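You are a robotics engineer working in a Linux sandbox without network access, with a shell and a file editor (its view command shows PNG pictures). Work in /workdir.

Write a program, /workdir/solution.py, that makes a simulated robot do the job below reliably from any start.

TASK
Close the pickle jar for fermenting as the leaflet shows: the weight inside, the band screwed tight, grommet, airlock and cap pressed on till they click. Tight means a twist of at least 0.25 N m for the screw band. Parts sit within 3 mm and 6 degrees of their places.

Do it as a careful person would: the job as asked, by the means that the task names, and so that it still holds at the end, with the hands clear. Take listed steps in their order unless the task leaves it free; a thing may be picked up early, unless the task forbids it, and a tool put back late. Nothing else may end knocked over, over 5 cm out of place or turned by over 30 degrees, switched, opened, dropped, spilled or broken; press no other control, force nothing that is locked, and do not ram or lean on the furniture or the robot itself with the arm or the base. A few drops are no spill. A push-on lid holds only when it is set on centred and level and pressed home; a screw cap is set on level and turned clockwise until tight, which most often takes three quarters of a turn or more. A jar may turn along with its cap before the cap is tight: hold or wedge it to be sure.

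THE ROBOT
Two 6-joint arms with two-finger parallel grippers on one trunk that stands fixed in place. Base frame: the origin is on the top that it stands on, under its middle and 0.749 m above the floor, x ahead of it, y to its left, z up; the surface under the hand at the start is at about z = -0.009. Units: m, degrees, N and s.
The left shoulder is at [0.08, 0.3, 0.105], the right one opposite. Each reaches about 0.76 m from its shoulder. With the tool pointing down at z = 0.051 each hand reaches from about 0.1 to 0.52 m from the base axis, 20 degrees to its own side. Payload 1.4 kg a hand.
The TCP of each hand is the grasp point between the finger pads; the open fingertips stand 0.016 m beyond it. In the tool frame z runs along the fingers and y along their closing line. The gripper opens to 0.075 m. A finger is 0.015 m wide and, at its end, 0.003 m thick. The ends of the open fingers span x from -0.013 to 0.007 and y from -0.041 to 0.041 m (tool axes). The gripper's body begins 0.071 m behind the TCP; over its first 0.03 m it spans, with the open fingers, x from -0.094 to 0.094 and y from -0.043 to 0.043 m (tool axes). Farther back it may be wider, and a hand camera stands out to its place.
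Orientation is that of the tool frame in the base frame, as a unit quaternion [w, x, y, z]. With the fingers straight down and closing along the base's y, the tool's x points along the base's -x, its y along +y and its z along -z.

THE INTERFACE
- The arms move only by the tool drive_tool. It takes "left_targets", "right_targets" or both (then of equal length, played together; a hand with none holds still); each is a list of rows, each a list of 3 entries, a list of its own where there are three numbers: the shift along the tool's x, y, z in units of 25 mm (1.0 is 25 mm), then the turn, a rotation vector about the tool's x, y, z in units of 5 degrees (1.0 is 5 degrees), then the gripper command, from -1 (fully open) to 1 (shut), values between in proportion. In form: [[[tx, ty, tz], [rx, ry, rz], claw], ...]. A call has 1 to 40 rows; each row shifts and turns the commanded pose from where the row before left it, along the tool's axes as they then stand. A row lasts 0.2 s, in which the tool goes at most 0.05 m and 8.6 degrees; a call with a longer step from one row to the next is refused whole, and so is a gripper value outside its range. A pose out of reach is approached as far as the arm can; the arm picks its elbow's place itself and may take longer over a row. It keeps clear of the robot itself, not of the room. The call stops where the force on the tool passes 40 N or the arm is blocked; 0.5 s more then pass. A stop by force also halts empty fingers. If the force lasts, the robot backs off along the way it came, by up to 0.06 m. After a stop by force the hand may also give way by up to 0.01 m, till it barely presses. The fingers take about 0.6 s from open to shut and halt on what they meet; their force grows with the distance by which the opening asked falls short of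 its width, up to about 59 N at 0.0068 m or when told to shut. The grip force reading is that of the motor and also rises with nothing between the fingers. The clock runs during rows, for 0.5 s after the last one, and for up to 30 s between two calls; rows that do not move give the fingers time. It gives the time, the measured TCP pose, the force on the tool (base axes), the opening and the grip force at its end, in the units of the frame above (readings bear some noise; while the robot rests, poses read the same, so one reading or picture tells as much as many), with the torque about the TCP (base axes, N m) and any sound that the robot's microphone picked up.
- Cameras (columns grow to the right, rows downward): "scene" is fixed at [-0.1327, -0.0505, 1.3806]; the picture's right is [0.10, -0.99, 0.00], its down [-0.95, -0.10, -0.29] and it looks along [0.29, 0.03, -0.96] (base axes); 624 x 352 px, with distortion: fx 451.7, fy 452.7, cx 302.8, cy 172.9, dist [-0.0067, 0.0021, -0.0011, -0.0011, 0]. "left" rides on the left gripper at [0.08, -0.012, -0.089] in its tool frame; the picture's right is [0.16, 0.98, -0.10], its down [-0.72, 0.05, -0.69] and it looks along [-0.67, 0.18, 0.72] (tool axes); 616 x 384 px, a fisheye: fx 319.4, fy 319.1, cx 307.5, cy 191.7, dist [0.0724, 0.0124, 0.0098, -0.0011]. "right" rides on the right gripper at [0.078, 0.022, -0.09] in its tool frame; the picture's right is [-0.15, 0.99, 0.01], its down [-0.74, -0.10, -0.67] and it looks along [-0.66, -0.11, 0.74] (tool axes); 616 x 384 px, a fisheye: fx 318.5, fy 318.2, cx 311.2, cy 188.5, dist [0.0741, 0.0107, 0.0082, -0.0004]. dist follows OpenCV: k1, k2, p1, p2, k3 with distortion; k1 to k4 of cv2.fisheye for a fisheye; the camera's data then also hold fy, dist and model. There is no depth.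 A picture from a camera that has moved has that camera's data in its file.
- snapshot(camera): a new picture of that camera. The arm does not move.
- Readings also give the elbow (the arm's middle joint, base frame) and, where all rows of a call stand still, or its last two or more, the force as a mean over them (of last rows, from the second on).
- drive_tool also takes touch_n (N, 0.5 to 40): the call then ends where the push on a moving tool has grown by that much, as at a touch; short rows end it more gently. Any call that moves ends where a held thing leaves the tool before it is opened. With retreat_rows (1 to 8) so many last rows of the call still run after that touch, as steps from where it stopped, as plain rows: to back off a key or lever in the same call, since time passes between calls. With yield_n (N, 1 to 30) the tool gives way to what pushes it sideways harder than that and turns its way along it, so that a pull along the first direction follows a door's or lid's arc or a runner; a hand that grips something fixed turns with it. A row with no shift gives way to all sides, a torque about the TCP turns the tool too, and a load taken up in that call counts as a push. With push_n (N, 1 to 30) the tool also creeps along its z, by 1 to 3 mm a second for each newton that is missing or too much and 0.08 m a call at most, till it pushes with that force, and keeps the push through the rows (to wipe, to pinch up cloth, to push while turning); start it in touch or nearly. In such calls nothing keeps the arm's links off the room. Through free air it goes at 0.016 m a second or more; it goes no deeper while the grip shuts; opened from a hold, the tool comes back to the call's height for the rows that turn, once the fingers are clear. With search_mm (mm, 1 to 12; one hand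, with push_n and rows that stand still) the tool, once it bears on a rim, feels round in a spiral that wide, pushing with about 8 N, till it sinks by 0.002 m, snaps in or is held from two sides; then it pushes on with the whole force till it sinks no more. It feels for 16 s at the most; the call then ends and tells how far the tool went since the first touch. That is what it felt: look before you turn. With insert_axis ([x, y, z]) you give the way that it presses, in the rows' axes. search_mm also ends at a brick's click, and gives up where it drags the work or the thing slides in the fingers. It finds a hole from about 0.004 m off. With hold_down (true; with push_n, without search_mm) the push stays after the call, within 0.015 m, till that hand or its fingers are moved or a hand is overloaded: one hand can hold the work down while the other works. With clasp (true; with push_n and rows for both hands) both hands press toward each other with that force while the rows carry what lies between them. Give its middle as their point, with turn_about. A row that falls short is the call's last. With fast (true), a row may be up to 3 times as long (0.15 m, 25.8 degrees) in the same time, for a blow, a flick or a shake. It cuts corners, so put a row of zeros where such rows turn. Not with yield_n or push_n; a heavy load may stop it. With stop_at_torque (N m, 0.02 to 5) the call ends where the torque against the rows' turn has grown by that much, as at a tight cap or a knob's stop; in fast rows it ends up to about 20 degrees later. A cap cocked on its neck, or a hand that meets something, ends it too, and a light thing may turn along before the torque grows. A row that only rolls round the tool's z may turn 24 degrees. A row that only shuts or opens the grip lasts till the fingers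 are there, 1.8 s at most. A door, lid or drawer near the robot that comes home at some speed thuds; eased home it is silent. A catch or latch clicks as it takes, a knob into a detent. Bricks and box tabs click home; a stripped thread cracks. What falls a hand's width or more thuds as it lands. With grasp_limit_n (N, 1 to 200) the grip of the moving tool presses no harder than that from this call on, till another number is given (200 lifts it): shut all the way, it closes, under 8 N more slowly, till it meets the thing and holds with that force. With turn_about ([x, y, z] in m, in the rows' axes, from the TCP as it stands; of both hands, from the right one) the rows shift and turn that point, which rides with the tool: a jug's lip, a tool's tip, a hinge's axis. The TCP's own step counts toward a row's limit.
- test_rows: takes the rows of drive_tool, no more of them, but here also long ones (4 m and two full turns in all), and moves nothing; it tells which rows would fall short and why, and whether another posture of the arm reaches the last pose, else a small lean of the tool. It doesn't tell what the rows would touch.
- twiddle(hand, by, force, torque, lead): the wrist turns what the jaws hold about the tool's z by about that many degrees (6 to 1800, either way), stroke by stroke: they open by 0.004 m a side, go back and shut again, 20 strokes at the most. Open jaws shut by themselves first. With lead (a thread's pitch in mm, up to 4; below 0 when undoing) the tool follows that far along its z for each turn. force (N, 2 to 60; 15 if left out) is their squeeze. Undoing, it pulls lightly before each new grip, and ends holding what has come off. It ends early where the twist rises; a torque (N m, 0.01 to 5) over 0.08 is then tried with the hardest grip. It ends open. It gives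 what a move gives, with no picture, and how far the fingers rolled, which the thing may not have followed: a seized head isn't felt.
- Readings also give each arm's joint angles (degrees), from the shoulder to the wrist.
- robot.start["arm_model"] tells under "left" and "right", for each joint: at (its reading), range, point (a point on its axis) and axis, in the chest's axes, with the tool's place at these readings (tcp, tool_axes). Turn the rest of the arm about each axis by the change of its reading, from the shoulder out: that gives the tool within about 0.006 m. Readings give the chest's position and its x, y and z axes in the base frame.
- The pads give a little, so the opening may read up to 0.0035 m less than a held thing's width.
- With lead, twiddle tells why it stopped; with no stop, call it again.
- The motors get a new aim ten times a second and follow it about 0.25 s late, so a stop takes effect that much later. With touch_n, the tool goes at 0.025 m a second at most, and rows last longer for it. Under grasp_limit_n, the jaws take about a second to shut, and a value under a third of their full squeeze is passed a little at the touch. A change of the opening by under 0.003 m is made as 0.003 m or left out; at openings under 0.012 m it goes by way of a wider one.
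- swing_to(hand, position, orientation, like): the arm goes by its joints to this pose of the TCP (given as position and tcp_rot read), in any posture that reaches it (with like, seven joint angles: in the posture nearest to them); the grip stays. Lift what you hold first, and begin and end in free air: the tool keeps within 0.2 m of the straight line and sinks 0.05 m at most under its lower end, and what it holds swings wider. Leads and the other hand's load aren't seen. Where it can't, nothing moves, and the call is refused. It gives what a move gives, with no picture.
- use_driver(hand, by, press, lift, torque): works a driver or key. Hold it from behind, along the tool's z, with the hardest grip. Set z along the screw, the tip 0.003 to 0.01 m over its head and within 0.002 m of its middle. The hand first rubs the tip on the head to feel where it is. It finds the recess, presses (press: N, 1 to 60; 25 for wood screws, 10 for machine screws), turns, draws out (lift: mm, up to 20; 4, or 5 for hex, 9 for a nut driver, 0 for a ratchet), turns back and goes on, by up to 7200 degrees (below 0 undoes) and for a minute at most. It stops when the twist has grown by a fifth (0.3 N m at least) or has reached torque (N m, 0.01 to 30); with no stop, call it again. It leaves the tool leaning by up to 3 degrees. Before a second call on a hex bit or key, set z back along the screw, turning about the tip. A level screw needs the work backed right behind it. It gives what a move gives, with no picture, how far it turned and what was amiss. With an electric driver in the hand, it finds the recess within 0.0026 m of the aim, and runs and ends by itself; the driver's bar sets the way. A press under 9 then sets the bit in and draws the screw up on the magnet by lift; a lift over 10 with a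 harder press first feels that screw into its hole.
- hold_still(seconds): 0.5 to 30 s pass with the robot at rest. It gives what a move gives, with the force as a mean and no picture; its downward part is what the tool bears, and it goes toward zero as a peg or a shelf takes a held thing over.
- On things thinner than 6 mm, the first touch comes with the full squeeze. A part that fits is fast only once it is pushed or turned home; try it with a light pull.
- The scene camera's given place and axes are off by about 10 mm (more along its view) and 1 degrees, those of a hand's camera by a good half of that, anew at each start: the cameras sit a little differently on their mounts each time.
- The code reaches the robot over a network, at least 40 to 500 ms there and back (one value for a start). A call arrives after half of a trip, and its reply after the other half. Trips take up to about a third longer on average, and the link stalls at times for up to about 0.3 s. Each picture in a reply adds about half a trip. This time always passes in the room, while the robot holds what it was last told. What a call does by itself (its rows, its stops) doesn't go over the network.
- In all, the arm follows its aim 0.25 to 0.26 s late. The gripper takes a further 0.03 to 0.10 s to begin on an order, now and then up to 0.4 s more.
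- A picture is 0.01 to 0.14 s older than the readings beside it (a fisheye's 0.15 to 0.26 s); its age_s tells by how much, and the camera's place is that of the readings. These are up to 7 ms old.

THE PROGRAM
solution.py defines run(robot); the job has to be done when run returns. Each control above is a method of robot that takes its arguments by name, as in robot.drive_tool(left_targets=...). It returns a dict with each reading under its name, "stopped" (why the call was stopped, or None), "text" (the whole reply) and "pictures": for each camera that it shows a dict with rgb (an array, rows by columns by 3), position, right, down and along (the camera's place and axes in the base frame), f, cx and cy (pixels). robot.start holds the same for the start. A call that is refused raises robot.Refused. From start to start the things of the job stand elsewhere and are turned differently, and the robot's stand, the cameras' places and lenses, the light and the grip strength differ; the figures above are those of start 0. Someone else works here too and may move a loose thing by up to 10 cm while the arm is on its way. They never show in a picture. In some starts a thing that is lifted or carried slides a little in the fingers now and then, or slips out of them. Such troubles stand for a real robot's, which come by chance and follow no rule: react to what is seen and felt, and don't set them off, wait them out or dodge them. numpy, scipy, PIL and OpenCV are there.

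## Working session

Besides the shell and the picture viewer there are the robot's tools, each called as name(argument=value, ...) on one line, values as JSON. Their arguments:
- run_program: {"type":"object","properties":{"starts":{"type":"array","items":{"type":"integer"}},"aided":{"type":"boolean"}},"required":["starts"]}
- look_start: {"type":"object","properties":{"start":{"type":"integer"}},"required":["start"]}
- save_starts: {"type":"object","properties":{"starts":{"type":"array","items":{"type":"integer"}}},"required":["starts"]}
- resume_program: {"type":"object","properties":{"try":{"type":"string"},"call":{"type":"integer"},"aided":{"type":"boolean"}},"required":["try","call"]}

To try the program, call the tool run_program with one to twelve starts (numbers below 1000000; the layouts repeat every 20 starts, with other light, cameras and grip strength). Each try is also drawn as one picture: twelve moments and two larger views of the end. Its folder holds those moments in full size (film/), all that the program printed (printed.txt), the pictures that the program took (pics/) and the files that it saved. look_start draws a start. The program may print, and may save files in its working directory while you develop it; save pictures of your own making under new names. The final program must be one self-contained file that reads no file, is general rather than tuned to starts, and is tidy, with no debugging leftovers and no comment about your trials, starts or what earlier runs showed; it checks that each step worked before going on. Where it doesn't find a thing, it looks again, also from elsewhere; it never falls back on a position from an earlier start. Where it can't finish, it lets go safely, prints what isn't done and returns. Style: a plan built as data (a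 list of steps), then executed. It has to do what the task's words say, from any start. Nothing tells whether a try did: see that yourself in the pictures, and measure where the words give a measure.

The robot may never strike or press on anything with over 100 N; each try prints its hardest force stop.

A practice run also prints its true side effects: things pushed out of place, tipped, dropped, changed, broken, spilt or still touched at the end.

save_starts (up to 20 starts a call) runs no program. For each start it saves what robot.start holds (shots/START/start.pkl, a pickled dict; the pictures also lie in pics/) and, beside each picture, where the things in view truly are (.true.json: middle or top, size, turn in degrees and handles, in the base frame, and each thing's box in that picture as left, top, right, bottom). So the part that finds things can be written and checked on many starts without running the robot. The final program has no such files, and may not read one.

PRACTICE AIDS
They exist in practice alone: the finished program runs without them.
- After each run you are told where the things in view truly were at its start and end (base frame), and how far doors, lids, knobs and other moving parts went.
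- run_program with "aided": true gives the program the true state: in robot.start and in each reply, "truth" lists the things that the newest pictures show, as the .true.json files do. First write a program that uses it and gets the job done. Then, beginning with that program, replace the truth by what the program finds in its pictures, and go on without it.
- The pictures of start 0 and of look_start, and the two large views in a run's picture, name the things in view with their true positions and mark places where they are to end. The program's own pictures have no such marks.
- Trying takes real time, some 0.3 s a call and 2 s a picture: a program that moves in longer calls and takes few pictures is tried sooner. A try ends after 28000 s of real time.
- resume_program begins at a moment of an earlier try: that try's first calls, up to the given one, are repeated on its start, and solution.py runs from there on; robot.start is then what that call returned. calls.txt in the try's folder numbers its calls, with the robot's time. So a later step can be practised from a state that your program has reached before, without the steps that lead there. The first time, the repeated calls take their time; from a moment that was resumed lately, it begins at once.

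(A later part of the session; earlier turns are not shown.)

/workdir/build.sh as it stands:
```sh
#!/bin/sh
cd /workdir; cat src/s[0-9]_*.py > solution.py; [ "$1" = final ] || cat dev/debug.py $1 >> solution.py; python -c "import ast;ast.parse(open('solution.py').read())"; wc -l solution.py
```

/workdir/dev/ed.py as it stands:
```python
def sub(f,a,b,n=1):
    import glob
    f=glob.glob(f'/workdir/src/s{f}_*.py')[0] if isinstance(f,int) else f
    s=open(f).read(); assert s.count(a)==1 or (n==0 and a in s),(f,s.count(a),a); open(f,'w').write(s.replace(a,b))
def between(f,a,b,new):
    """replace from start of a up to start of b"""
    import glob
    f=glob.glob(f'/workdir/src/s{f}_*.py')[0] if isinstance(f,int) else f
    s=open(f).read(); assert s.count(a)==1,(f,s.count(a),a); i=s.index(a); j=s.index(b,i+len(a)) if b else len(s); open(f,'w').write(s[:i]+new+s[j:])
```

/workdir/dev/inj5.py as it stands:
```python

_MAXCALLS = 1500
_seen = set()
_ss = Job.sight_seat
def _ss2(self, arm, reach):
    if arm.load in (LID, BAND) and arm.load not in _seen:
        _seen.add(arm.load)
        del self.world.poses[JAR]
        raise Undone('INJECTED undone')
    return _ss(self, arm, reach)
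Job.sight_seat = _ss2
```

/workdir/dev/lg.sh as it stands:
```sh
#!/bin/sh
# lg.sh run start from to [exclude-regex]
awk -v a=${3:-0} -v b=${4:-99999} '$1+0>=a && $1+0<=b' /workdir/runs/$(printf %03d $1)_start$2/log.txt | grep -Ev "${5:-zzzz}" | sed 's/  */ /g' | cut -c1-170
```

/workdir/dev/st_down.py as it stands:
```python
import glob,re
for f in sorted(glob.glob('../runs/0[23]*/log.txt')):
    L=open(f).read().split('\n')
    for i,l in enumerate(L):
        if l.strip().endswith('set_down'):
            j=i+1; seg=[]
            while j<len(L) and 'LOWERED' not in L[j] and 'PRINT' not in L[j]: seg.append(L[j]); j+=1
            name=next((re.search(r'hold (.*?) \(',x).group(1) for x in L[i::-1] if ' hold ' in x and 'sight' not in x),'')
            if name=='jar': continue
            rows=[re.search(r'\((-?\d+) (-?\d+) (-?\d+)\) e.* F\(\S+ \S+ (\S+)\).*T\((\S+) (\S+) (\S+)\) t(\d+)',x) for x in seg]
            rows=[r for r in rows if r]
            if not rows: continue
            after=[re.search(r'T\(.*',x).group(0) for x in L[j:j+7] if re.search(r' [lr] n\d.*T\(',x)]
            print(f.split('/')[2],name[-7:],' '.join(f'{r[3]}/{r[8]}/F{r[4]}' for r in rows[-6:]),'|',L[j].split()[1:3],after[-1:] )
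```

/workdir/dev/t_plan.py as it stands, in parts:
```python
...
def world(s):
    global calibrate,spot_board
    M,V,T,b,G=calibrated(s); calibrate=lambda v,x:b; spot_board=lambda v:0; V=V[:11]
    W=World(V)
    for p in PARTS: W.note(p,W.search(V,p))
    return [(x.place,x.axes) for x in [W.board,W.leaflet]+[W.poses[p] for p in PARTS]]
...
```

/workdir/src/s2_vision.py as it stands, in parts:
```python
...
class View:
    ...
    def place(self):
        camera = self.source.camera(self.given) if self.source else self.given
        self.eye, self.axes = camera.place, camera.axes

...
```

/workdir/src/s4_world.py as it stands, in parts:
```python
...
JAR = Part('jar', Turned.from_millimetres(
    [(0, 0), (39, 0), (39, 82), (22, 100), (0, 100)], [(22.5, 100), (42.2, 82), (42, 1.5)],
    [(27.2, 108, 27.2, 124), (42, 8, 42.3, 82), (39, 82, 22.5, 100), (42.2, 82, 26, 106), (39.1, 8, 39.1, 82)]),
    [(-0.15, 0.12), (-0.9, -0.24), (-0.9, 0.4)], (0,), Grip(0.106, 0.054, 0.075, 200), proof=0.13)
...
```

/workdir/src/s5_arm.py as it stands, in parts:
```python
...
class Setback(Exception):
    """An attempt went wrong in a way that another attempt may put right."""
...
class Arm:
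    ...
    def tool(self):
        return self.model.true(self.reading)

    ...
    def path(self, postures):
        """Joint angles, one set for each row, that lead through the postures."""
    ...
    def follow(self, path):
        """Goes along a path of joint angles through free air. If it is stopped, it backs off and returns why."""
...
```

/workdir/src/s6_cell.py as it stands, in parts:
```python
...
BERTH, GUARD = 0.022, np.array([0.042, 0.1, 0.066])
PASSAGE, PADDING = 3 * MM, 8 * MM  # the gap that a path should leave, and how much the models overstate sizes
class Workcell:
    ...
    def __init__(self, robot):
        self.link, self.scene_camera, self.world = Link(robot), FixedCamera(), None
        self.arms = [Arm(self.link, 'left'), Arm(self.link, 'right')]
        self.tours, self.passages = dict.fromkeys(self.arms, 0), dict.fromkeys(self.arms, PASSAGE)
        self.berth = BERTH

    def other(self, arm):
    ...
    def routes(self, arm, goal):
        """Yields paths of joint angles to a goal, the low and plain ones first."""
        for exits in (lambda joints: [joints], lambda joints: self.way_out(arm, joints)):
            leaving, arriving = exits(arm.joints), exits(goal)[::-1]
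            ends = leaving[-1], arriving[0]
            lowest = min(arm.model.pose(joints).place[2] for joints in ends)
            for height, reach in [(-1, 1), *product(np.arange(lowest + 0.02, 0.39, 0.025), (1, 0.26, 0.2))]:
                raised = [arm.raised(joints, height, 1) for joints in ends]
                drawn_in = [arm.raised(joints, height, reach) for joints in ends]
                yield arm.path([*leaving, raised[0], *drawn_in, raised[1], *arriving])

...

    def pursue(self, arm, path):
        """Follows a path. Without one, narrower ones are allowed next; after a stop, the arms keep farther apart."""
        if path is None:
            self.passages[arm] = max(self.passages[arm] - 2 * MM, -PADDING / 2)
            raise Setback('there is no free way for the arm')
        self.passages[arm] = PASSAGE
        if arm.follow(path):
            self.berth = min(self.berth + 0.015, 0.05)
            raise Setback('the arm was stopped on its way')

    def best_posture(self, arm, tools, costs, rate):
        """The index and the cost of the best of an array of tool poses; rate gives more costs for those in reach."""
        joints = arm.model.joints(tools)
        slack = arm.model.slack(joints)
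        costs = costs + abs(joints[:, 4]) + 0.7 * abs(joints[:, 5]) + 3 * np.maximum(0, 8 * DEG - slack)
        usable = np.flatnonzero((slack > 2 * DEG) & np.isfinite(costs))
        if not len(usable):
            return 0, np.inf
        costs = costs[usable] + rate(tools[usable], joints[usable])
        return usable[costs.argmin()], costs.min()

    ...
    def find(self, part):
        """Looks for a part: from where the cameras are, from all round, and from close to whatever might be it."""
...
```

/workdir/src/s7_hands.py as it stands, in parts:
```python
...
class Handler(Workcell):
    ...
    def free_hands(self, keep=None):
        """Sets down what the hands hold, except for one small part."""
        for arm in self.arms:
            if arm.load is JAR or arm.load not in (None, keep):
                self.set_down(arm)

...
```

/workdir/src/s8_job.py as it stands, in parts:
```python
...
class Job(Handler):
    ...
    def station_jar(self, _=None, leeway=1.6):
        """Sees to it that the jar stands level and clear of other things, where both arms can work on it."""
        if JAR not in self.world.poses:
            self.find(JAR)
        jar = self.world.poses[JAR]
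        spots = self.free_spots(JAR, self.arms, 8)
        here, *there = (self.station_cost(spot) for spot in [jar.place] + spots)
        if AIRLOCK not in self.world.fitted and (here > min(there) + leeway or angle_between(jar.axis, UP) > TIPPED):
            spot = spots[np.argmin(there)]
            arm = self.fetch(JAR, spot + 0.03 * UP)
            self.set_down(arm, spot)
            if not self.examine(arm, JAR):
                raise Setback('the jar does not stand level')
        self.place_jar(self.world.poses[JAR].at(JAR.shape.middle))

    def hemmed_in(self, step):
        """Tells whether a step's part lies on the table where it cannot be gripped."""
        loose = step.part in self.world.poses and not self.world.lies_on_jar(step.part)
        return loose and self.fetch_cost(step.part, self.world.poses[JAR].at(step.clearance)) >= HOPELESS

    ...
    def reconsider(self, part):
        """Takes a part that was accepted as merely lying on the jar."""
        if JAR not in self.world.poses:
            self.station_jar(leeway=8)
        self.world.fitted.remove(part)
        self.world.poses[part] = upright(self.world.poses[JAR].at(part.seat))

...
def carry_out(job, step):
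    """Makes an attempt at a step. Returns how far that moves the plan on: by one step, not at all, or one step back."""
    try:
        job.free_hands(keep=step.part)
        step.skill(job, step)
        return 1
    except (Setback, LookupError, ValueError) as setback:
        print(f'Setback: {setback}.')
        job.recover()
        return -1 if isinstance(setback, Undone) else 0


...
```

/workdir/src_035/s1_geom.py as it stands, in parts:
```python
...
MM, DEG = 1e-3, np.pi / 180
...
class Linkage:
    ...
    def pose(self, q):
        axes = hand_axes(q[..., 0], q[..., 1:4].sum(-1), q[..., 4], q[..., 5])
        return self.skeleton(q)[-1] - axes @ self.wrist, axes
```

run_program(starts=[344,324,404,304,284,224], aided=true)

```text
start 344: the program ran to its end; ended at 469 s after 219 calls; force stops 15, the hardest at 75 N; side effects: none; picture: runs/037_start344/film.png
truly, at the start (base frame, m): pickle jar middle [0.153, 0.052, 0.07], turned -140.0 degrees; glass weight middle [0.459, 0.18, 0.005], turned -53.0 degrees; sealing ring middle [0.359, 0.238, -0.003], turned 159.0 degrees; vented lid middle [0.348, -0.089, 0.013], turned -60.0 degrees; airlock float middle [-0.018, -0.113, 0.004], turned 61.0 degrees; screw band middle [0.449, 0.04, 0.018], turned -13.0 degrees; grommet middle [0.266, 0.194, 0.015], turned -57.0 degrees; airlock middle [0.227, -0.15, 0.042], turned -116.0 degrees; airlock cap middle [0.293, -0.198, 0.014], turned -96.0 degrees; pickling leaflet middle [0.358, -0.344, 0.126], turned -126.0 degrees; pickling board middle [0.258, -0.023, 0.009], turned -126.0 degrees
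truly, at the end (base frame, m): pickle jar middle [0.248, 0.019, 0.07], turned -121.0 degrees; glass weight middle [0.249, 0.018, 0.118], turned -87.0 degrees; sealing ring middle [0.246, 0.014, 0.135], turned 58.0 degrees; vented lid middle [0.247, 0.015, 0.137], turned -7.0 degrees; airlock float middle [-0.018, -0.113, 0.004], turned 61.0 degrees; screw band middle [0.449, 0.04, 0.018], turned -13.0 degrees; grommet middle [0.267, 0.194, 0.015], turned -57.0 degrees; airlock middle [0.228, -0.15, 0.042], turned -116.0 degrees; airlock cap middle [0.294, -0.198, 0.014], turned -96.0 degrees; pickling leaflet middle [0.358, -0.344, 0.126], turned -126.0 degrees
38 Setback: the jar slipped out of the fingers.
179 Setback: INJECTED undone.
181 Setback: the arm was stopped on its way.
184 Setback: the arm was stopped on its way.
187 Setback: the arm was stopped on its way.
190 Setback: the arm was stopped on its way.
193 Setback: the arm was stopped on its way.
196 Setback: the arm was stopped on its way.
199 Setback: the arm was stopped on its way.
202 Setback: the arm was stopped on its way.
219 Not done: lay the sealing ring on the rim; lay the lid on the ring; screw the band tight; press the grommet into the lid; press the airlock into the grommet; put the float into the airlock; press the cap on the airlock

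start 324: the program ran to its end; ended at 390 s after 207 calls; force stops 15, the hardest at 72 N; side effects: none; picture: runs/037_start324/film.png
truly, at the start (base frame, m): pickle jar middle [0.153, 0.052, 0.07], turned -140.0 degrees; glass weight middle [0.459, 0.18, 0.005], turned -53.0 degrees; sealing ring middle [0.359, 0.238, -0.003], turned 159.0 degrees; vented lid middle [0.348, -0.089, 0.013], turned -60.0 degrees; airlock float middle [-0.017, -0.112, 0.004], turned 151.0 degrees; screw band middle [0.449, 0.04, 0.018], turned -13.0 degrees; grommet middle [0.266, 0.194, 0.015], turned -57.0 degrees; airlock middle [0.227, -0.15, 0.042], turned -116.0 degrees; airlock cap middle [0.293, -0.198, 0.014], turned -96.0 degrees; pickling leaflet middle [0.358, -0.344, 0.126], turned -126.0 degrees; pickling board middle [0.258, -0.023, 0.009], turned -126.0 degrees
truly, at the end (base frame, m): pickle jar middle [0.254, 0.013, 0.07], turned -122.0 degrees; glass weight middle [0.256, 0.012, 0.118], turned -88.0 degrees; sealing ring middle [0.248, 0.002, 0.136], turned 90.0 degrees; vented lid middle [0.31, 0.071, 0.013], turned 71.0 degrees; airlock float middle [-0.017, -0.112, 0.004], turned 151.0 degrees; screw band middle [0.449, 0.04, 0.018], turned -13.0 degrees; grommet middle [0.267, 0.194, 0.015], turned -57.0 degrees; airlock middle [0.228, -0.15, 0.042], turned -116.0 degrees; airlock cap middle [0.294, -0.198, 0.014], turned -96.0 degrees; pickling leaflet middle [0.358, -0.344, 0.126], turned -126.0 degrees
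167 Setback: INJECTED undone.
169 Setback: the arm was stopped on its way.
172 Setback: the arm was stopped on its way.
175 Setback: the arm was stopped on its way.
178 Setback: the arm was stopped on its way.
181 Setback: the arm was stopped on its way.
184 Setback: the arm was stopped on its way.
187 Setback: the arm was stopped on its way.
190 Setback: the arm was stopped on its way.
207 Not done: lay the sealing ring on the rim; lay the lid on the ring; screw the band tight; press the grommet into the lid; press the airlock into the grommet; put the float into the airlock; press the cap on the airlock

start 404: the program ran to its end; ended at 438 s after 205 calls; force stops 14, the hardest at 73 N; side effects: none; picture: runs/037_start404/film.png
truly, at the start (base frame, m): pickle jar middle [0.153, 0.052, 0.07], turned -140.0 degrees; glass weight middle [0.459, 0.18, 0.005], turned -53.0 degrees; sealing ring middle [0.359, 0.238, -0.003], turned 159.0 degrees; vented lid middle [0.348, -0.089, 0.013], turned -60.0 degrees; airlock float middle [-0.017, -0.112, 0.004], turned 151.0 degrees; screw band middle [0.449, 0.04, 0.018], turned -13.0 degrees; grommet middle [0.266, 0.194, 0.015], turned -57.0 degrees; airlock middle [0.227, -0.15, 0.042], turned -116.0 degrees; airlock cap middle [0.293, -0.198, 0.014], turned -96.0 degrees; pickling leaflet middle [0.358, -0.344, 0.126], turned -126.0 degrees; pickling board middle [0.258, -0.023, 0.009], turned -126.0 degrees
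truly, at the end (base frame, m): pickle jar middle [0.241, 0.024, 0.07], turned -123.0 degrees; glass weight middle [0.242, 0.024, 0.118], turned -89.0 degrees; sealing ring middle [0.24, 0.025, 0.131], turned 56.0 degrees; vented lid middle [0.241, 0.02, 0.138], turned -50.0 degrees; airlock float middle [-0.017, -0.112, 0.004], turned 151.0 degrees; screw band middle [0.449, 0.04, 0.018], turned -13.0 degrees; grommet middle [0.266, 0.195, 0.015], turned -57.0 degrees; airlock middle [0.227, -0.149, 0.042], turned -116.0 degrees; airlock cap middle [0.293, -0.198, 0.014], turned -96.0 degrees; pickling leaflet middle [0.358, -0.344, 0.126], turned -126.0 degrees
165 Setback: INJECTED undone.
167 Setback: the arm was stopped on its way.
170 Setback: the arm was stopped on its way.
173 Setback: the arm was stopped on its way.
176 Setback: the arm was stopped on its way.
179 Setback: the arm was stopped on its way.
182 Setback: the arm was stopped on its way.
185 Setback: the arm was stopped on its way.
188 Setback: the arm was stopped on its way.
205 Not done: lay the sealing ring on the rim; lay the lid on the ring; screw the band tight; press the grommet into the lid; press the airlock into the grommet; put the float into the airlock; press the cap on the airlock

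start 304: the program ran to its end; ended at 434 s after 212 calls; force stops 13, the hardest at 74 N; side effects: none; picture: runs/037_start304/film.png
truly, at the start (base frame, m): pickle jar middle [0.153, 0.052, 0.07], turned -140.0 degrees; glass weight middle [0.459, 0.18, 0.005], turned -53.0 degrees; sealing ring middle [0.359, 0.238, -0.003], turned 159.0 degrees; vented lid middle [0.348, -0.089, 0.013], turned -60.0 degrees; airlock float middle [-0.017, -0.112, 0.004], turned 151.0 degrees; screw band middle [0.449, 0.04, 0.018], turned -13.0 degrees; grommet middle [0.266, 0.194, 0.015], turned -57.0 degrees; airlock middle [0.227, -0.15, 0.042], turned -116.0 degrees; airlock cap middle [0.293, -0.198, 0.014], turned -96.0 degrees; pickling leaflet middle [0.358, -0.344, 0.126], turned -126.0 degrees; pickling board middle [0.258, -0.023, 0.009], turned -126.0 degrees
truly, at the end (base frame, m): pickle jar middle [0.24, 0.024, 0.07], turned -121.0 degrees; glass weight middle [0.238, 0.025, 0.118], turned -88.0 degrees; sealing ring middle [0.24, 0.025, 0.131], turned 59.0 degrees; vented lid middle [0.337, -0.038, 0.013], turned 64.0 degrees; airlock float middle [-0.017, -0.112, 0.004], turned 151.0 degrees; screw band middle [0.449, 0.04, 0.018], turned -13.0 degrees; grommet middle [0.266, 0.195, 0.015], turned -57.0 degrees; airlock middle [0.228, -0.149, 0.042], turned -116.0 degrees; airlock cap middle [0.293, -0.198, 0.014], turned -96.0 degrees; pickling leaflet middle [0.358, -0.344, 0.126], turned -126.0 degrees
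172 Setback: INJECTED undone.
174 Setback: the arm was stopped on its way.
177 Setback: the arm was stopped on its way.
180 Setback: the arm was stopped on its way.
183 Setback: the arm was stopped on its way.
186 Setback: the arm was stopped on its way.
189 Setback: the arm was stopped on its way.
192 Setback: the arm was stopped on its way.
195 Setback: the arm was stopped on its way.
212 Not done: lay the sealing ring on the rim; lay the lid on the ring; screw the band tight; press the grommet into the lid; press the airlock into the grommet; put the float into the airlock; press the cap on the airlock

start 284: the program ran to its end; ended at 438 s after 221 calls; force stops 13, the hardest at 77 N; side effects: none; picture: runs/037_start284/film.png
truly, at the start (base frame, m): pickle jar middle [0.153, 0.052, 0.07], turned -140.0 degrees; glass weight middle [0.459, 0.18, 0.005], turned -53.0 degrees; sealing ring middle [0.359, 0.238, -0.003], turned 159.0 degrees; vented lid middle [0.348, -0.089, 0.013], turned -60.0 degrees; airlock float middle [-0.018, -0.113, 0.004], turned 61.0 degrees; screw band middle [0.449, 0.04, 0.018], turned -13.0 degrees; grommet middle [0.266, 0.194, 0.015], turned -57.0 degrees; airlock middle [0.227, -0.15, 0.042], turned -116.0 degrees; airlock cap middle [0.293, -0.198, 0.014], turned -96.0 degrees; pickling leaflet middle [0.358, -0.344, 0.126], turned -126.0 degrees; pickling board middle [0.258, -0.023, 0.009], turned -126.0 degrees
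truly, at the end (base frame, m): pickle jar middle [0.242, 0.021, 0.07], turned -123.0 degrees; glass weight middle [0.24, 0.022, 0.118], turned -91.0 degrees; sealing ring middle [0.241, 0.02, 0.131], turned 57.0 degrees; vented lid middle [0.369, -0.022, 0.013], turned -63.0 degrees; airlock float middle [-0.018, -0.113, 0.004], turned 61.0 degrees; screw band middle [0.449, 0.04, 0.018], turned -13.0 degrees; grommet middle [0.266, 0.195, 0.015], turned -57.0 degrees; airlock middle [0.228, -0.149, 0.042], turned -116.0 degrees; airlock cap middle [0.293, -0.198, 0.014], turned -96.0 degrees; pickling leaflet middle [0.358, -0.344, 0.126], turned -126.0 degrees
185 Setback: INJECTED undone.
187 Setback: the arm was stopped on its way.
190 Setback: the arm was stopped on its way.
193 Setback: the arm was stopped on its way.
196 Setback: the arm was stopped on its way.
199 Setback: the arm was stopped on its way.
202 Setback: the arm was stopped on its way.
205 Setback: the arm was stopped on its way.
208 Setback: the arm was stopped on its way.
221 Not done: lay the sealing ring on the rim; lay the lid on the ring; screw the band tight; press the grommet into the lid; press the airlock into the grommet; put the float into the airlock; press the cap on the airlock

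start 224: the program ran to its end; ended at 402 s after 206 calls; force stops 14, the hardest at 71 N; side effects: none; picture: runs/037_start224/film.png
truly, at the start (base frame, m): pickle jar middle [0.153, 0.052, 0.07], turned -140.0 degrees; glass weight middle [0.459, 0.18, 0.005], turned -53.0 degrees; sealing ring middle [0.359, 0.238, -0.003], turned 159.0 degrees; vented lid middle [0.348, -0.089, 0.013], turned -60.0 degrees; airlock float middle [-0.017, -0.112, 0.004], turned 151.0 degrees; screw band middle [0.449, 0.04, 0.018], turned -13.0 degrees; grommet middle [0.266, 0.194, 0.015], turned -57.0 degrees; airlock middle [0.227, -0.15, 0.042], turned -116.0 degrees; airlock cap middle [0.293, -0.198, 0.014], turned -96.0 degrees; pickling leaflet middle [0.358, -0.344, 0.126], turned -126.0 degrees; pickling board middle [0.258, -0.023, 0.009], turned -126.0 degrees
truly, at the end (base frame, m): pickle jar middle [0.241, 0.021, 0.07], turned -123.0 degrees; glass weight middle [0.239, 0.023, 0.118], turned -90.0 degrees; sealing ring middle [0.234, 0.018, 0.136], turned 51.0 degrees; vented lid middle [0.306, -0.021, 0.013], turned 152.0 degrees; airlock float middle [-0.017, -0.112, 0.004], turned 151.0 degrees; screw band middle [0.449, 0.04, 0.018], turned -13.0 degrees; grommet middle [0.266, 0.195, 0.015], turned -57.0 degrees; airlock middle [0.227, -0.149, 0.042], turned -116.0 degrees; airlock cap middle [0.293, -0.198, 0.014], turned -96.0 degrees; pickling leaflet middle [0.358, -0.344, 0.126], turned -126.0 degrees
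166 Setback: INJECTED undone.
168 Setback: the arm was stopped on its way.
171 Setback: the arm was stopped on its way.
174 Setback: the arm was stopped on its way.
177 Setback: the arm was stopped on its way.
180 Setback: the arm was stopped on its way.
183 Setback: the arm was stopped on its way.
186 Setback: the arm was stopped on its way.
189 Setback: the arm was stopped on its way.
206 Not done: lay the sealing ring on the rim; lay the lid on the ring; screw the band tight; press the grommet into the lid; press the airlock into the grommet; put the float into the airlock; press the cap on the airlock
```

```bash
cd /workdir/dev && ./lg.sh 37 324 160 180 'blend|lower \(|twist|head pan'; ./lg.sh 37 344 28 50 'blend|lower \(|twist|head pan'; grep -n "JAR in\|JAR not in\|del .*poses\|poses.pop\|poses.get" ../src/*.py
```

```text
 160 r n3 (344 -87 28) e(0.2 0.1 -1.0) F(3 1 -1) Mz0.03 w75.0 T(348 -89 13) t0
 161 r n3 (343 -87 29) e(0.2 0.3 -0.3) F(2 1 -1) Mz0.01 w75.0 T(348 -89 13) t0
 162 r n2 (343 -87 29) e(0.0 0.0 -0.2) F(-0 -0 -0) Mz0.00 w53.6 T(349 -90 13) t0
 163 r n2 (343 -87 29) e(0.0 0.0 -0.2) F(-1 -1 -0) Mz-0.01 w53.1 T(349 -90 13) t0
 164 r n5 (343 -87 42) e(0.4 0.4 -2.1) F(0 0 -2) Mz0.00 w53.1 T(349 -90 25) t0
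 165 r n4 (343 -88 60) e(-0.5 -0.2 -2.2) F(0 0 -2) Mz0.01 w53.1 T(348 -91 43) t0
 166 sight check_hold ['r'] r27 s0.55 d(-0.3 -0.5 2.1) ax(0.1 -0.0) sd(0.9 0.6 1.4)
 166 hold vented lid (-0.2 -0.3 0.4) ax(-10.0 -0.2)
 167 r n19 (235 20 181) e(0.1 -0.5 -1.5) F(-2 -4 -3) Mz0.01 w53.1 me(0.0 -0.3 29.5) t0.5 T(-4 -5 32) t1
 167 PRINT Setback: INJECTED undone.
 167 recover
 167 === lay the sealing ring on the rim t=303.4
 167 set_down
 168 ! drive_tool {'stopped': 'stopped in row 4 (right hand): the force on the tool passed its limit at 54 N (the readings are from after the stop); the commanded pose is
 168 r n8 (238 22 142) e(0.0 0.0 0.0) F(-5 -5 -5) Mz-0.01 w52.9 T(5 -2 11) t2 JT3
 169 r n2 (244 21 158) e(3.1 -1.1 -3.0) F(-3 -7 -12) Mz-0.01 w52.9 T(1 2 11) t3 JT2
 169 PRINT Setback: the arm was stopped on its way.
 169 recover
 169 === lay the sealing ring on the rim t=309.1
 169 set_down
 171 ! drive_tool {'stopped': 'stopped in row 4 (right hand): the force on the tool passed its limit at 40 N (the readings are from after the stop); the commanded pose is
 171 r n7 (247 19 128) e(0.0 0.0 0.0) F(-1 -0 4) Mz0.02 w52.9 T(1 2 4) t7
 172 r n1 (250 21 133) e(0.6 0.1 -4.4) F(-2 -5 -11) Mz0.00 w52.9 T(6 23 25) t51
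 172 PRINT Setback: the arm was stopped on its way.
 172 recover
 172 === lay the sealing ring on the rim t=315.2
 172 set_down
 173 ! swing_to {'heard': 'thud'}
 174 ! drive_tool {'stopped': 'stopped in row 3 (right hand): the force on the tool passed its limit at 72 N (the readings are from after the stop); the commanded pose is
 174 r n6 (250 19 127) e(0.0 0.0 0.0) F(-2 -2 7) Mz-0.03 w52.9 T(310 71 13) t0
 175 r n2 (250 18 124) e(-3.3 -2.2 9.8) F(-2 -1 24) Mz0.04 w52.9 T(310 71 13) t0
 175 PRINT Setback: the arm was stopped on its way.
 175 recover
 175 === lay the sealing ring on the rim t=321.8
 175 set_down
 177 ! drive_tool {'stopped': 'stopped in row 3 (right hand): the force on the tool passed its limit at 64 N (the readings are from after the stop); the commanded pose is
 177 r n5 (250 18 126) e(0.0 0.0 0.0) F(-4 -2 7) Mz-0.05 w52.9 T(310 71 13) t0
 178 ! drive_tool {'stopped': 'stopped in row 3 (right hand): the force on the tool passed its limit at 48 N (the readings are from after the stop); the commanded pose is
 178 r n3 (250 18 126) e(0.0 0.0 0.0) F(-4 -1 14) Mz-0.03 w52.9 T(310 71 13) t0
 178 PRINT Setback: the arm was stopped on its way.
 178 recover
 178 === lay the sealing ring on the rim t=328.6
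 178 set_down
 180 ! drive_tool {'stopped': 'stopped in row 3 (right hand): the force on the tool passed its limit at 66 N (the readings are from after the stop); the commanded pose is
 180 r n5 (250 19 127) e(0.0 0.0 0.0) F(-1 -1 5) Mz0.01 w52.9 T(310 71 13) t0
 28 l n25 (147 65 176) e(0.9 0.4 0.6) F(-0 0 0) Mz0.03 w74.7 T(153 52 70) t0
 29 note jar True s0.33 (149 52 66) t0.2 T(153 52 70) t0
 29 weigh 7.3 -> (148.6 52.6 5.6)
 29 grip left cost 2.4 q(-70 92 -90 11 -3 0) pitch 10
 30 l n6 (148 57 138) e(-0.0 1.2 0.1) F(1 -1 1) Mz0.01 w74.7 T(153 52 70) t0
 31 l n5 (149 54 131) e(0.5 -0.1 0.7) F(-0 0 2) Mz-0.02 w74.7 T(153 52 70) t0
 32 l n3 (149 54 131) e(0.5 -0.1 0.7) F(0 0 1) Mz-0.03 w74.7 T(153 52 70) t0
 33 l n2 (148 54 129) e(-0.2 -0.4 -0.5) F(-0 0 0) Mz0.06 w53.6 T(154 52 70) t0
 34 l n2 (147 54 129) e(-1.1 -0.6 -0.7) F(-0 0 -0) Mz0.00 w53.3 T(153 52 70) t0
 35 l n5 (147 53 140) e(-0.3 -0.6 -3.3) F(-1 4 -10) Mz0.00 w53.2 T(153 53 80) t0
 36 l n4 (146 53 158) e(-0.7 -0.9 -3.2) F(-1 3 -9) Mz-0.01 w53.2 T(153 53 99) t0
 37 sight check_hold ['l'] r42 s0.34 d(0.3 0.3 6.1) ax(-0.5 -0.2) sd(0.2 0.5 1.2)
 37 hold jar (-0.6 0.3 -6.1) ax(-9.8 -0.8)
 37 set_down
 38 ! drive_tool {'stopped': 'stopped in row 7 (left hand): the held thing left the tool; the commanded pose is now the measured one'}
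 38 PRINT Setback: the jar slipped out of the fingers.
 38 recover
 38 === stand the jar where both hands reach it t=116.8
 38 find
 41 take
 41 grip left cost 1.5 q(-64 82 -80 11 -2 -1) pitch 10
 41 grip right cost 1.7 q(67 73 -69 7 -1 -3) pitch 10
 43 l n5 (194 30 173) e(-0.5 -1.5 -0.5) F(2 -3 1) Mz0.05 w75.0 T(205 21 70) t0
 44 note jar True s0.36 (202 19 67) t0.1 T(205 21 70) t0
 44 weigh 7.3 -> (201.4 19.7 6.1)
 44 grip left cost 2.2 q(-63 81 -79 10 -2 -0) pitch 10
 45 l n6 (200 24 139) e(-0.5 0.9 1.0) F(-1 1 2) Mz0.07 w75.0 T(205 21 70) t0
 46 l n5 (200 22 132) e(-1.0 0.7 1.1) F(-0 0 1) Mz0.05 w75.0 T(205 21 70) t0
 47 l n3 (200 22 132) e(-1.0 0.7 1.1) F(-0 1 1) Mz0.00 w75.0 T(205 21 70) t0
 48 l n3 (201 22 130) e(-0.6 0.8 0.8) F(-1 1 0) Mz0.01 w75.0 T(205 21 70) t0
 49 l n2 (201 21 130) e(-0.9 0.1 0.1) F(-1 1 0) Mz0.00 w53.5 T(205 21 70) t0
 50 l n2 (201 21 130) e(-0.6 0.2 0.1) F(-2 0 0) Mz0.01 w53.2 T(205 21 70) t0
../src/s4_world.py:134:        return self.poses.get(part) is pose
../src/s4_world.py:168:        if JAR not in self.poses:
../src/s6_cell.py:198:        if not world.note(part, world.poses.pop(part)):
../src/s7_hands.py:91:        known = world.poses.pop(part)
../src/s7_hands.py:164:        del self.world.poses[part]
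../src/s7_hands.py:248:        ready = JAR in poses and (part is AIRLOCK or angle_between(pose.axis, UP) < TIPPED)
../src/s7_hands.py:251:        del poses[part]
../src/s7_hands.py:321:        del poses[part]
../src/s8_job.py:24:        if JAR not in self.world.poses:
../src/s8_job.py:54:            del world.poses[JAR]
../src/s8_job.py:77:        if JAR not in world.poses or self.hemmed_in(step):
../src/s8_job.py:132:        self.world.poses.pop(part, None)
../src/s8_job.py:137:        if JAR not in self.world.poses:
../src/s8_job.py:265:        jar = self.world.poses.get(JAR)
../src/s8_job.py:324:        del self.world.poses[BAND]
```

```bash
cd /workdir/dev && cat > e.py <<'E'
from ed import *
sub(6,"""        self.berth = BERTH
""","""        self.hurdles, self.berth = dict.fromkeys(self.arms, -np.inf), BERTH
""")
sub(6,"""            lowest = min(arm.model.pose(joints).place[2] for joints in ends)
            for height, reach in [(-1, 1), *product(np.arange(lowest + 0.02, 0.39, 0.025), (1, 0.26, 0.2))]:
""","""            lowest = max(hurdle, min(arm.model.pose(joints).place[2] for joints in ends))
            for height, reach in [(hurdle, 1), *product(np.arange(lowest + 0.02, 0.39, 0.025), (1, 0.26, 0.2))]:
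""")
sub(6,"""        for exits in (lambda joints: [joints],""","""        hurdle = self.hurdles[arm]
        for exits in (lambda joints: [joints],""")
between(6,"    def pursue(","    def best_posture",'''    def pursue(self, arm, path):
        """Follows a path. Without one, narrower ones are allowed next; after a stop, only higher and wider ones."""
        if path is None:
            self.passages[arm] = max(self.passages[arm] - 2 * MM, -PADDING / 2)
            raise Setback('there is no free way for the arm')
        self.passages[arm], self.hurdles[arm] = PASSAGE, -np.inf
        if arm.follow(path):
            self.berth, self.hurdles[arm] = min(self.berth + 0.015, 0.05), min(arm.tool.place[2] + 0.06, 0.28)
            raise Setback('the arm was stopped on its way')

''')
sub(8,'''        if JAR not in self.world.poses:
            self.find(JAR)
        jar = self.world.poses[JAR]
''','''        jar = self.world.poses[JAR]
''')
sub(8,'''    def hemmed_in(''','''    def prepare(self, step):
        """Finds the jar if it was lost, so that no path leads through it, and sets down what a step has no use for."""
        if self.world and JAR not in (*self.world.poses, *(arm.load for arm in self.arms)):
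            self.find(JAR)
            self.station_jar(leeway=8)
        self.free_hands(keep=step.part)

    def hemmed_in(''')
sub(8,"if JAR not in world.poses or self.hemmed_in(step):","if self.hemmed_in(step):")
sub(8,'''        if JAR not in self.world.poses:
            self.station_jar(leeway=8)
        self.world.fitted.remove''','''        self.world.fitted.remove''')
sub(8,"jar = self.world.poses.get(JAR)","jar = self.world.poses[JAR]")
sub(8,"job.free_hands(keep=step.part)","job.prepare(step)")
E
python e.py; cd ..; ./build.sh dev/inj5.py;  awk 'length>120' src/*.py
```

```text
2391 solution.py
```

run_program(starts=[344,324,404,304], aided=true)

```text
start 344: the program ran to its end; ended at 1062 s after 524 calls; force stops 0; side effects: none; picture: runs/038_start344/film.png
truly, at the start (base frame, m): pickle jar middle [0.153, 0.052, 0.07], turned -140.0 degrees; glass weight middle [0.459, 0.18, 0.005], turned -53.0 degrees; sealing ring middle [0.359, 0.238, -0.003], turned 159.0 degrees; vented lid middle [0.348, -0.089, 0.013], turned -60.0 degrees; airlock float middle [-0.018, -0.113, 0.004], turned 61.0 degrees; screw band middle [0.449, 0.04, 0.018], turned -13.0 degrees; grommet middle [0.266, 0.194, 0.015], turned -57.0 degrees; airlock middle [0.227, -0.15, 0.042], turned -116.0 degrees; airlock cap middle [0.293, -0.198, 0.014], turned -96.0 degrees; pickling leaflet middle [0.358, -0.344, 0.126], turned -126.0 degrees; pickling board middle [0.258, -0.023, 0.009], turned -126.0 degrees
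truly, at the end (base frame, m): pickle jar middle [0.244, 0.022, 0.07], turned -133.0 degrees; glass weight middle [0.245, 0.02, 0.118], turned -99.0 degrees; vented lid middle [0.244, 0.021, 0.134], turned -133.0 degrees; airlock float middle [-0.018, -0.113, 0.004], turned 61.0 degrees; screw band middle [0.244, 0.022, 0.131], turned 134.0 degrees; grommet middle [0.244, 0.021, 0.139], turned -81.0 degrees; airlock middle [0.244, 0.021, 0.163], turned -106.0 degrees; airlock cap middle [0.293, -0.198, 0.014], turned -96.0 degrees; pickling leaflet middle [0.358, -0.344, 0.126], turned -126.0 degrees
162 Setback: INJECTED undone.
292 Setback: INJECTED undone.
523 Setback: there is no free way for the arm.
523 Setback: there is no free way for the arm.
523 Setback: there is no free way for the arm.
523 Setback: there is no free way for the arm.
523 Setback: there is no free way for the arm.
523 Setback: there is no free way for the arm.
523 Setback: there is no free way for the arm.
523 Setback: there is no free way for the arm.
524 Not done: put the float into the airlock; press the cap on the airlock

start 324: the program ran to its end; ended at 1219 s after 677 calls; force stops 0; side effects: none; picture: runs/038_start324/film.png
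truly, at the start (base frame, m): pickle jar middle [0.153, 0.052, 0.07], turned -140.0 degrees; glass weight middle [0.459, 0.18, 0.005], turned -53.0 degrees; sealing ring middle [0.359, 0.238, -0.003], turned 159.0 degrees; vented lid middle [0.348, -0.089, 0.013], turned -60.0 degrees; airlock float middle [-0.017, -0.112, 0.004], turned 151.0 degrees; screw band middle [0.449, 0.04, 0.018], turned -13.0 degrees; grommet middle [0.266, 0.194, 0.015], turned -57.0 degrees; airlock middle [0.227, -0.15, 0.042], turned -116.0 degrees; airlock cap middle [0.293, -0.198, 0.014], turned -96.0 degrees; pickling leaflet middle [0.358, -0.344, 0.126], turned -126.0 degrees; pickling board middle [0.258, -0.023, 0.009], turned -126.0 degrees
truly, at the end (base frame, m): pickle jar middle [0.248, 0.013, 0.07], turned -126.0 degrees; glass weight middle [0.248, 0.012, 0.118], turned -89.0 degrees; vented lid middle [0.248, 0.013, 0.134], turned -55.0 degrees; screw band middle [0.248, 0.013, 0.131], turned 128.0 degrees; grommet middle [0.248, 0.013, 0.139], turned -84.0 degrees; airlock middle [0.248, 0.013, 0.163], turned -93.0 degrees; airlock cap middle [0.248, 0.013, 0.189], turned -21.0 degrees; pickling leaflet middle [0.358, -0.344, 0.126], turned -126.0 degrees
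155 Setback: INJECTED undone.
200 Setback: the fingers did not close on the vented lid.
276 Setback: INJECTED undone.
677 The jar is closed.

start 404: the program ran to its end; ended at 1305 s after 653 calls; force stops 0; side effects: none; picture: runs/038_start404/film.png
truly, at the start (base frame, m): pickle jar middle [0.153, 0.052, 0.07], turned -140.0 degrees; glass weight middle [0.459, 0.18, 0.005], turned -53.0 degrees; sealing ring middle [0.359, 0.238, -0.003], turned 159.0 degrees; vented lid middle [0.348, -0.089, 0.013], turned -60.0 degrees; airlock float middle [-0.017, -0.112, 0.004], turned 151.0 degrees; screw band middle [0.449, 0.04, 0.018], turned -13.0 degrees; grommet middle [0.266, 0.194, 0.015], turned -57.0 degrees; airlock middle [0.227, -0.15, 0.042], turned -116.0 degrees; airlock cap middle [0.293, -0.198, 0.014], turned -96.0 degrees; pickling leaflet middle [0.358, -0.344, 0.126], turned -126.0 degrees; pickling board middle [0.258, -0.023, 0.009], turned -126.0 degrees
truly, at the end (base frame, m): pickle jar middle [0.242, 0.019, 0.07], turned -125.0 degrees; glass weight middle [0.243, 0.017, 0.118], turned -93.0 degrees; vented lid middle [0.242, 0.018, 0.134], turned -16.0 degrees; screw band middle [0.242, 0.019, 0.131], turned 134.0 degrees; grommet middle [0.242, 0.018, 0.139], turned -83.0 degrees; airlock middle [0.242, 0.018, 0.163], turned -101.0 degrees; airlock cap middle [0.242, 0.018, 0.189], turned -24.0 degrees; pickling leaflet middle [0.358, -0.344, 0.126], turned -126.0 degrees
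166 Setback: INJECTED undone.
260 Setback: INJECTED undone.
506 Setback: there is no way to grip the airlock float.
653 The jar is closed.

start 304: the program ran to its end; ended at 1239 s after 632 calls; force stops 0; side effects: none; picture: runs/038_start304/film.png
truly, at the start (base frame, m): pickle jar middle [0.153, 0.052, 0.07], turned -140.0 degrees; glass weight middle [0.459, 0.18, 0.005], turned -53.0 degrees; sealing ring middle [0.359, 0.238, -0.003], turned 159.0 degrees; vented lid middle [0.348, -0.089, 0.013], turned -60.0 degrees; airlock float middle [-0.017, -0.112, 0.004], turned 151.0 degrees; screw band middle [0.449, 0.04, 0.018], turned -13.0 degrees; grommet middle [0.266, 0.194, 0.015], turned -57.0 degrees; airlock middle [0.227, -0.15, 0.042], turned -116.0 degrees; airlock cap middle [0.293, -0.198, 0.014], turned -96.0 degrees; pickling leaflet middle [0.358, -0.344, 0.126], turned -126.0 degrees; pickling board middle [0.258, -0.023, 0.009], turned -126.0 degrees
truly, at the end (base frame, m): pickle jar middle [0.241, 0.019, 0.07], turned -130.0 degrees; glass weight middle [0.243, 0.018, 0.118], turned -96.0 degrees; vented lid middle [0.241, 0.019, 0.134], turned -46.0 degrees; screw band middle [0.241, 0.019, 0.131], turned 141.0 degrees; grommet middle [0.241, 0.019, 0.139], turned -76.0 degrees; airlock middle [0.241, 0.019, 0.163], turned -100.0 degrees; airlock cap middle [0.241, 0.019, 0.189], turned -42.0 degrees; pickling leaflet middle [0.358, -0.344, 0.126], turned -126.0 degrees
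166 Setback: INJECTED undone.
253 Setback: INJECTED undone.
494 Setback: there is no way to grip the airlock float.
632 The jar is closed.
```

```bash
cd /workdir/dev && ./lg.sh 38 344 515 524 'blend|lower \(|twist|head pan' | head -60; grep -n "note airlock float" ../runs/038_start344/log.txt
```

```text
 515 r n3 (239 25 177) e(1.3 2.0 5.8) F(0 -1 10) Mz0.02 w30.4 me(-1.2 0.1 -0.1) t0.6 T(1 -1 2) t1
 516 r n3 (239 24 176) e(1.5 1.6 7.6) F(1 2 14) Mz0.02 w30.4 me(-1.0 -0.3 -0.3) t0.6 T(1 -1 2) t1
 517 r n3 (239 24 176) e(1.9 2.5 9.2) F(-1 -2 14) Mz0.01 w30.4 me(-1.2 -0.5 -0.8) t1.0 T(0 -1 2) t1
 518 r n3 (239 24 175) e(2.0 2.7 10.8) F(0 0 19) Mz0.01 w30.4 me(-1.1 -0.2 -1.2) t1.1 T(0 -1 1) t2
 519 ! drive_tool {'heard': 'snap'}
 519 r n3 (239 24 174) e(3.2 4.1 11.8) F(-1 -2 18) Mz-0.04 w30.4 me(-0.7 -0.5 -2.3) t1.1 T(-1 -1 1) t1
 519 LOWERED -2.5 T(-1 -1 1) t1
 519 let_go
 520 r n2 (237 21 165) e(1.6 1.6 2.2) F(0 0 4) Mz0.02 w41.4 T(0 -1 1) t0
 521 r n7 (240 27 193) e(1.5 1.2 2.4) F(-2 -4 -3) Mz0.03 w41.4 T(0 -1 1) t0
 522 r n5 (238 19 221) e(2.4 -0.1 1.0) F(1 4 2) Mz-0.01 w41.4 T(0 -1 1) t0
 522 === put the float into the airlock t=1018.8
 522 present
 522 take
 522 grip left cost inf q(-128 36 -73 20 66 63) pitch 22
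 522 grip right cost inf q(131 30 -71 -22 -19 -10) pitch 24
 522 rearrange
 522 take
 522 grip left cost inf q(-122 53 -80 28 34 82) pitch 55
 522 grip right cost 19.0 q(137 75 -108 19 -27 -8) pitch 70
 523 l n20 (206 452 267) e(-0.2 -0.6 0.3) F(1 1 2) Mz-0.02 w74.8 T(-18 -113 4) t90
 523 PRINT Setback: there is no free way for the arm.
 523 recover
 523 === put the float into the airlock t=1025.5
 523 present
 523 take
 523 grip left cost inf q(-128 36 -73 20 66 63) pitch 22
 523 grip right cost inf q(131 30 -71 -22 -19 -10) pitch 24
 523 rearrange
 523 take
 523 grip left cost inf q(-122 53 -80 28 34 82) pitch 55
 523 grip right cost 22.0 q(137 75 -108 19 -27 -8) pitch 70
 523 PRINT Setback: there is no free way for the arm.
 523 recover
 523 === put the float into the airlock t=1025.5
 523 present
 523 take
 523 grip left cost inf q(-128 36 -73 20 66 63) pitch 22
 523 grip right cost inf q(131 30 -71 -22 -19 -10) pitch 24
 523 rearrange
 523 take
 523 grip left cost inf q(-122 53 -80 28 34 82) pitch 55
 523 grip right cost 25.0 q(137 75 -108 19 -27 -8) pitch 70
 523 PRINT Setback: there is no free way for the arm.
 523 recover
 523 === put the float into the airlock t=1025.5
 523 present
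 523 take
 523 grip left cost inf q(-128 36 -73 20 66 63) pitch 22
 523 grip right cost inf q(131 30 -71 -22 -19 -10) pitch 24
 523 rearrange
 523 take
 523 grip left cost inf q(-122 53 -80 28 34 82) pitch 55
 523 grip right cost 28.0 q(137 75 -108 19 -27 -8) pitch 70
 523 PRINT Setback: there is no free way for the arm.
 523 recover
 523 === put the float into the airlock t=1025.5
 523 present
 523 take
 523 grip left cost inf q(-128 36 -73 20 66 63) pitch 22
21:  27  note airlock float True s0.26 (-22 -112 2) t90.8 T(-18 -113 4) t90
```

```bash
cd /workdir/dev && python st_down.py | grep ^038 | cut -c1-200; ./lg.sh 38 324 185 205 'blend|lower \(|twist|head pan'
```

```text
038_start304 ted lid 40/0/F1 38/0/F2 37/0/F0 34/0/F0 33/0/F1 31/0/F6 | ['LOWERED', '0.2'] ['T(0 0 0) t0']
038_start304 ew band 29/0/F1 29/0/F1 27/0/F1 24/0/F1 23/0/F1 21/0/F4 | ['LOWERED', '1.6'] ['T(0 0 1) t0']
038_start304 k float 47/22/F2 45/22/F2 43/22/F1 43/22/F3 42/26/F5 42/27/F5 | ['LOWERED', '0.5'] ['T(326 -113 23) t0']
038_start324 ted lid 35/0/F2 33/0/F1 32/0/F2 29/0/F1 28/0/F3 28/0/F8 | ['LOWERED', '-2.6'] ['T(0 0 0) t0']
038_start324 ew band 27/0/F-0 26/0/F2 24/0/F1 22/0/F1 20/0/F1 19/0/F5 | ['LOWERED', '0.1'] ['T(-1 1 1) t0']
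038_start324 k float 38/89/F-0 36/89/F1 33/89/F0 30/89/F1 30/89/F0 29/90/F7 | ['LOWERED', '-3.0'] ['T(358 -76 18) t89']
038_start324 k float 32/15/F1 31/15/F1 29/15/F1 26/15/F1 25/15/F3 25/14/F6 | ['LOWERED', '0.0'] ['T(441 301 8) t0']
038_start344 ted lid 39/0/F1 37/0/F1 35/0/F1 33/0/F1 32/0/F2 30/0/F5 | ['LOWERED', '-1.0'] ['T(-3 0 4) t8']
038_start344 ew band 44/7/F2 27/7/F2 25/6/F-0 23/6/F-0 22/6/F2 22/5/F5 | ['LOWERED', '4.2'] ['T(0 1 1) t0']
038_start404 ted lid 37/0/F1 34/0/F1 32/0/F1 32/0/F1 29/0/F1 28/0/F8 | ['LOWERED', '-2.7'] ['T(0 -1 0) t0']
038_start404 ew band 46/2/F1 30/2/F1 25/2/F1 23/2/F1 21/2/F2 20/1/F6 | ['LOWERED', '1.6'] ['T(0 -1 1) t0']
038_start404 k float 43/26/F2 40/26/F2 38/26/F2 38/27/F4 38/27/F3 36/30/F8 | ['LOWERED', '-1.2'] ['T(320 -113 23) t0']
 185 r n3 (378 -1 37) e(-2.1 0.7 -1.3) F(4 4 0) Mz-0.03 w75.0 T(382 66 13) t0
 186 r n3 (379 -2 37) e(-2.3 -0.4 0.6) F(-4 -3 -0) Mz-0.02 w75.0 T(382 66 13) t0
 187 r n3 (379 -1 35) e(-1.9 -0.3 0.8) F(-2 -1 1) Mz-0.03 w75.0 T(382 66 13) t0
 188 r n3 (379 -1 33) e(-2.3 -0.6 0.5) F(1 1 1) Mz0.00 w75.0 T(382 66 13) t0
 189 r n3 (379 -1 32) e(-1.9 -0.7 1.7) F(-0 0 1) Mz-0.05 w75.0 T(382 66 13) t0
 190 r n3 (379 -1 29) e(-1.8 -1.1 0.9) F(-0 0 1) Mz0.02 w75.0 T(382 66 13) t0
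 191 r n3 (379 -1 27) e(-1.7 -1.4 1.1) F(1 1 1) Mz0.00 w75.0 T(382 66 13) t0
 192 r n3 (379 -1 26) e(-1.4 -1.8 2.2) F(-1 -0 1) Mz-0.01 w75.0 T(382 66 13) t0
 193 r n3 (380 -1 24) e(-0.9 -1.7 1.9) F(-0 0 2) Mz0.01 w75.0 T(382 66 13) t0
 194 r n3 (379 -1 23) e(-1.4 -1.6 3.4) F(3 4 7) Mz0.00 w75.0 T(382 66 13) t0
 194 LOWERED -1.9 
 194 weigh 5.1 -> (381.1 1.0 5.1)
 195 r n5 (380 1 30) e(-0.5 0.1 1.3) F(-3 -3 -1) Mz0.01 w75.0 T(382 66 13) t0
 196 r n3 (379 -1 28) e(-1.4 -0.7 0.4) F(2 1 0) Mz-0.01 w75.0 T(382 66 13) t0
 197 r n3 (379 1 29) e(-1.5 0.8 0.9) F(-4 -4 -1) Mz0.01 w75.0 T(382 66 13) t0
 198 r n3 (379 -0 29) e(-1.9 0.8 1.0) F(1 1 0) Mz0.01 w75.0 T(382 66 13) t0
 199 r n2 (379 -0 27) e(-2.2 0.4 -0.2) F(-0 -0 -0) Mz-0.01 w0.0 T(382 66 13) t0
 200 r n2 (379 -0 27) e(-2.2 0.4 -0.2) F(-0 -0 -0) Mz0.02 w0.0 T(382 66 13) t0
 200 PRINT Setback: the fingers did not close on the vented lid.
 200 recover
 201 r n5 (379 -1 39) e(-1.4 0.5 -2.1) F(-1 -1 -2) Mz0.01 w0.0 T(382 66 13) t0
 202 r n4 (379 -1 59) e(-1.4 0.3 0.5) F(-3 -3 -2) Mz0.00 w0.0 T(382 66 13) t0
 202 === lay the lid on the ring t=392.5
 202 present
 202 take
 202 grip left cost 4.6 q(-43 51 -58 20 -3 4) pitch 10
 202 grip right cost 5.1 q(43 50 -57 18 -0 -4) pitch 10
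 203 r n31 (215 -454 271) e(1.6 -0.2 1.3) F(-1 -1 -2) Mz-0.01 w0.0 T(382 66 13) t0
 204 l n33 (373 8 74) e(-2.0 -0.4 1.6) F(-5 5 -2) Mz0.03 w75.0 T(382 66 13) t0
 205 note vented lid True s0.72 (374 69 13) t0.8 T(382 66 13) t0
 205 weigh 7.2 -> (374.6 69.5 7.6)
 205 grip left cost 4.3 q(-36 62 -76 26 -0 -11) pitch 10
 205 grip left cost 1.9 q(-36 62 -76 26 -0 -11) pitch 10
 205 grip right cost 5.2 q(51 44 -46 14 -17 55) pitch 20
```

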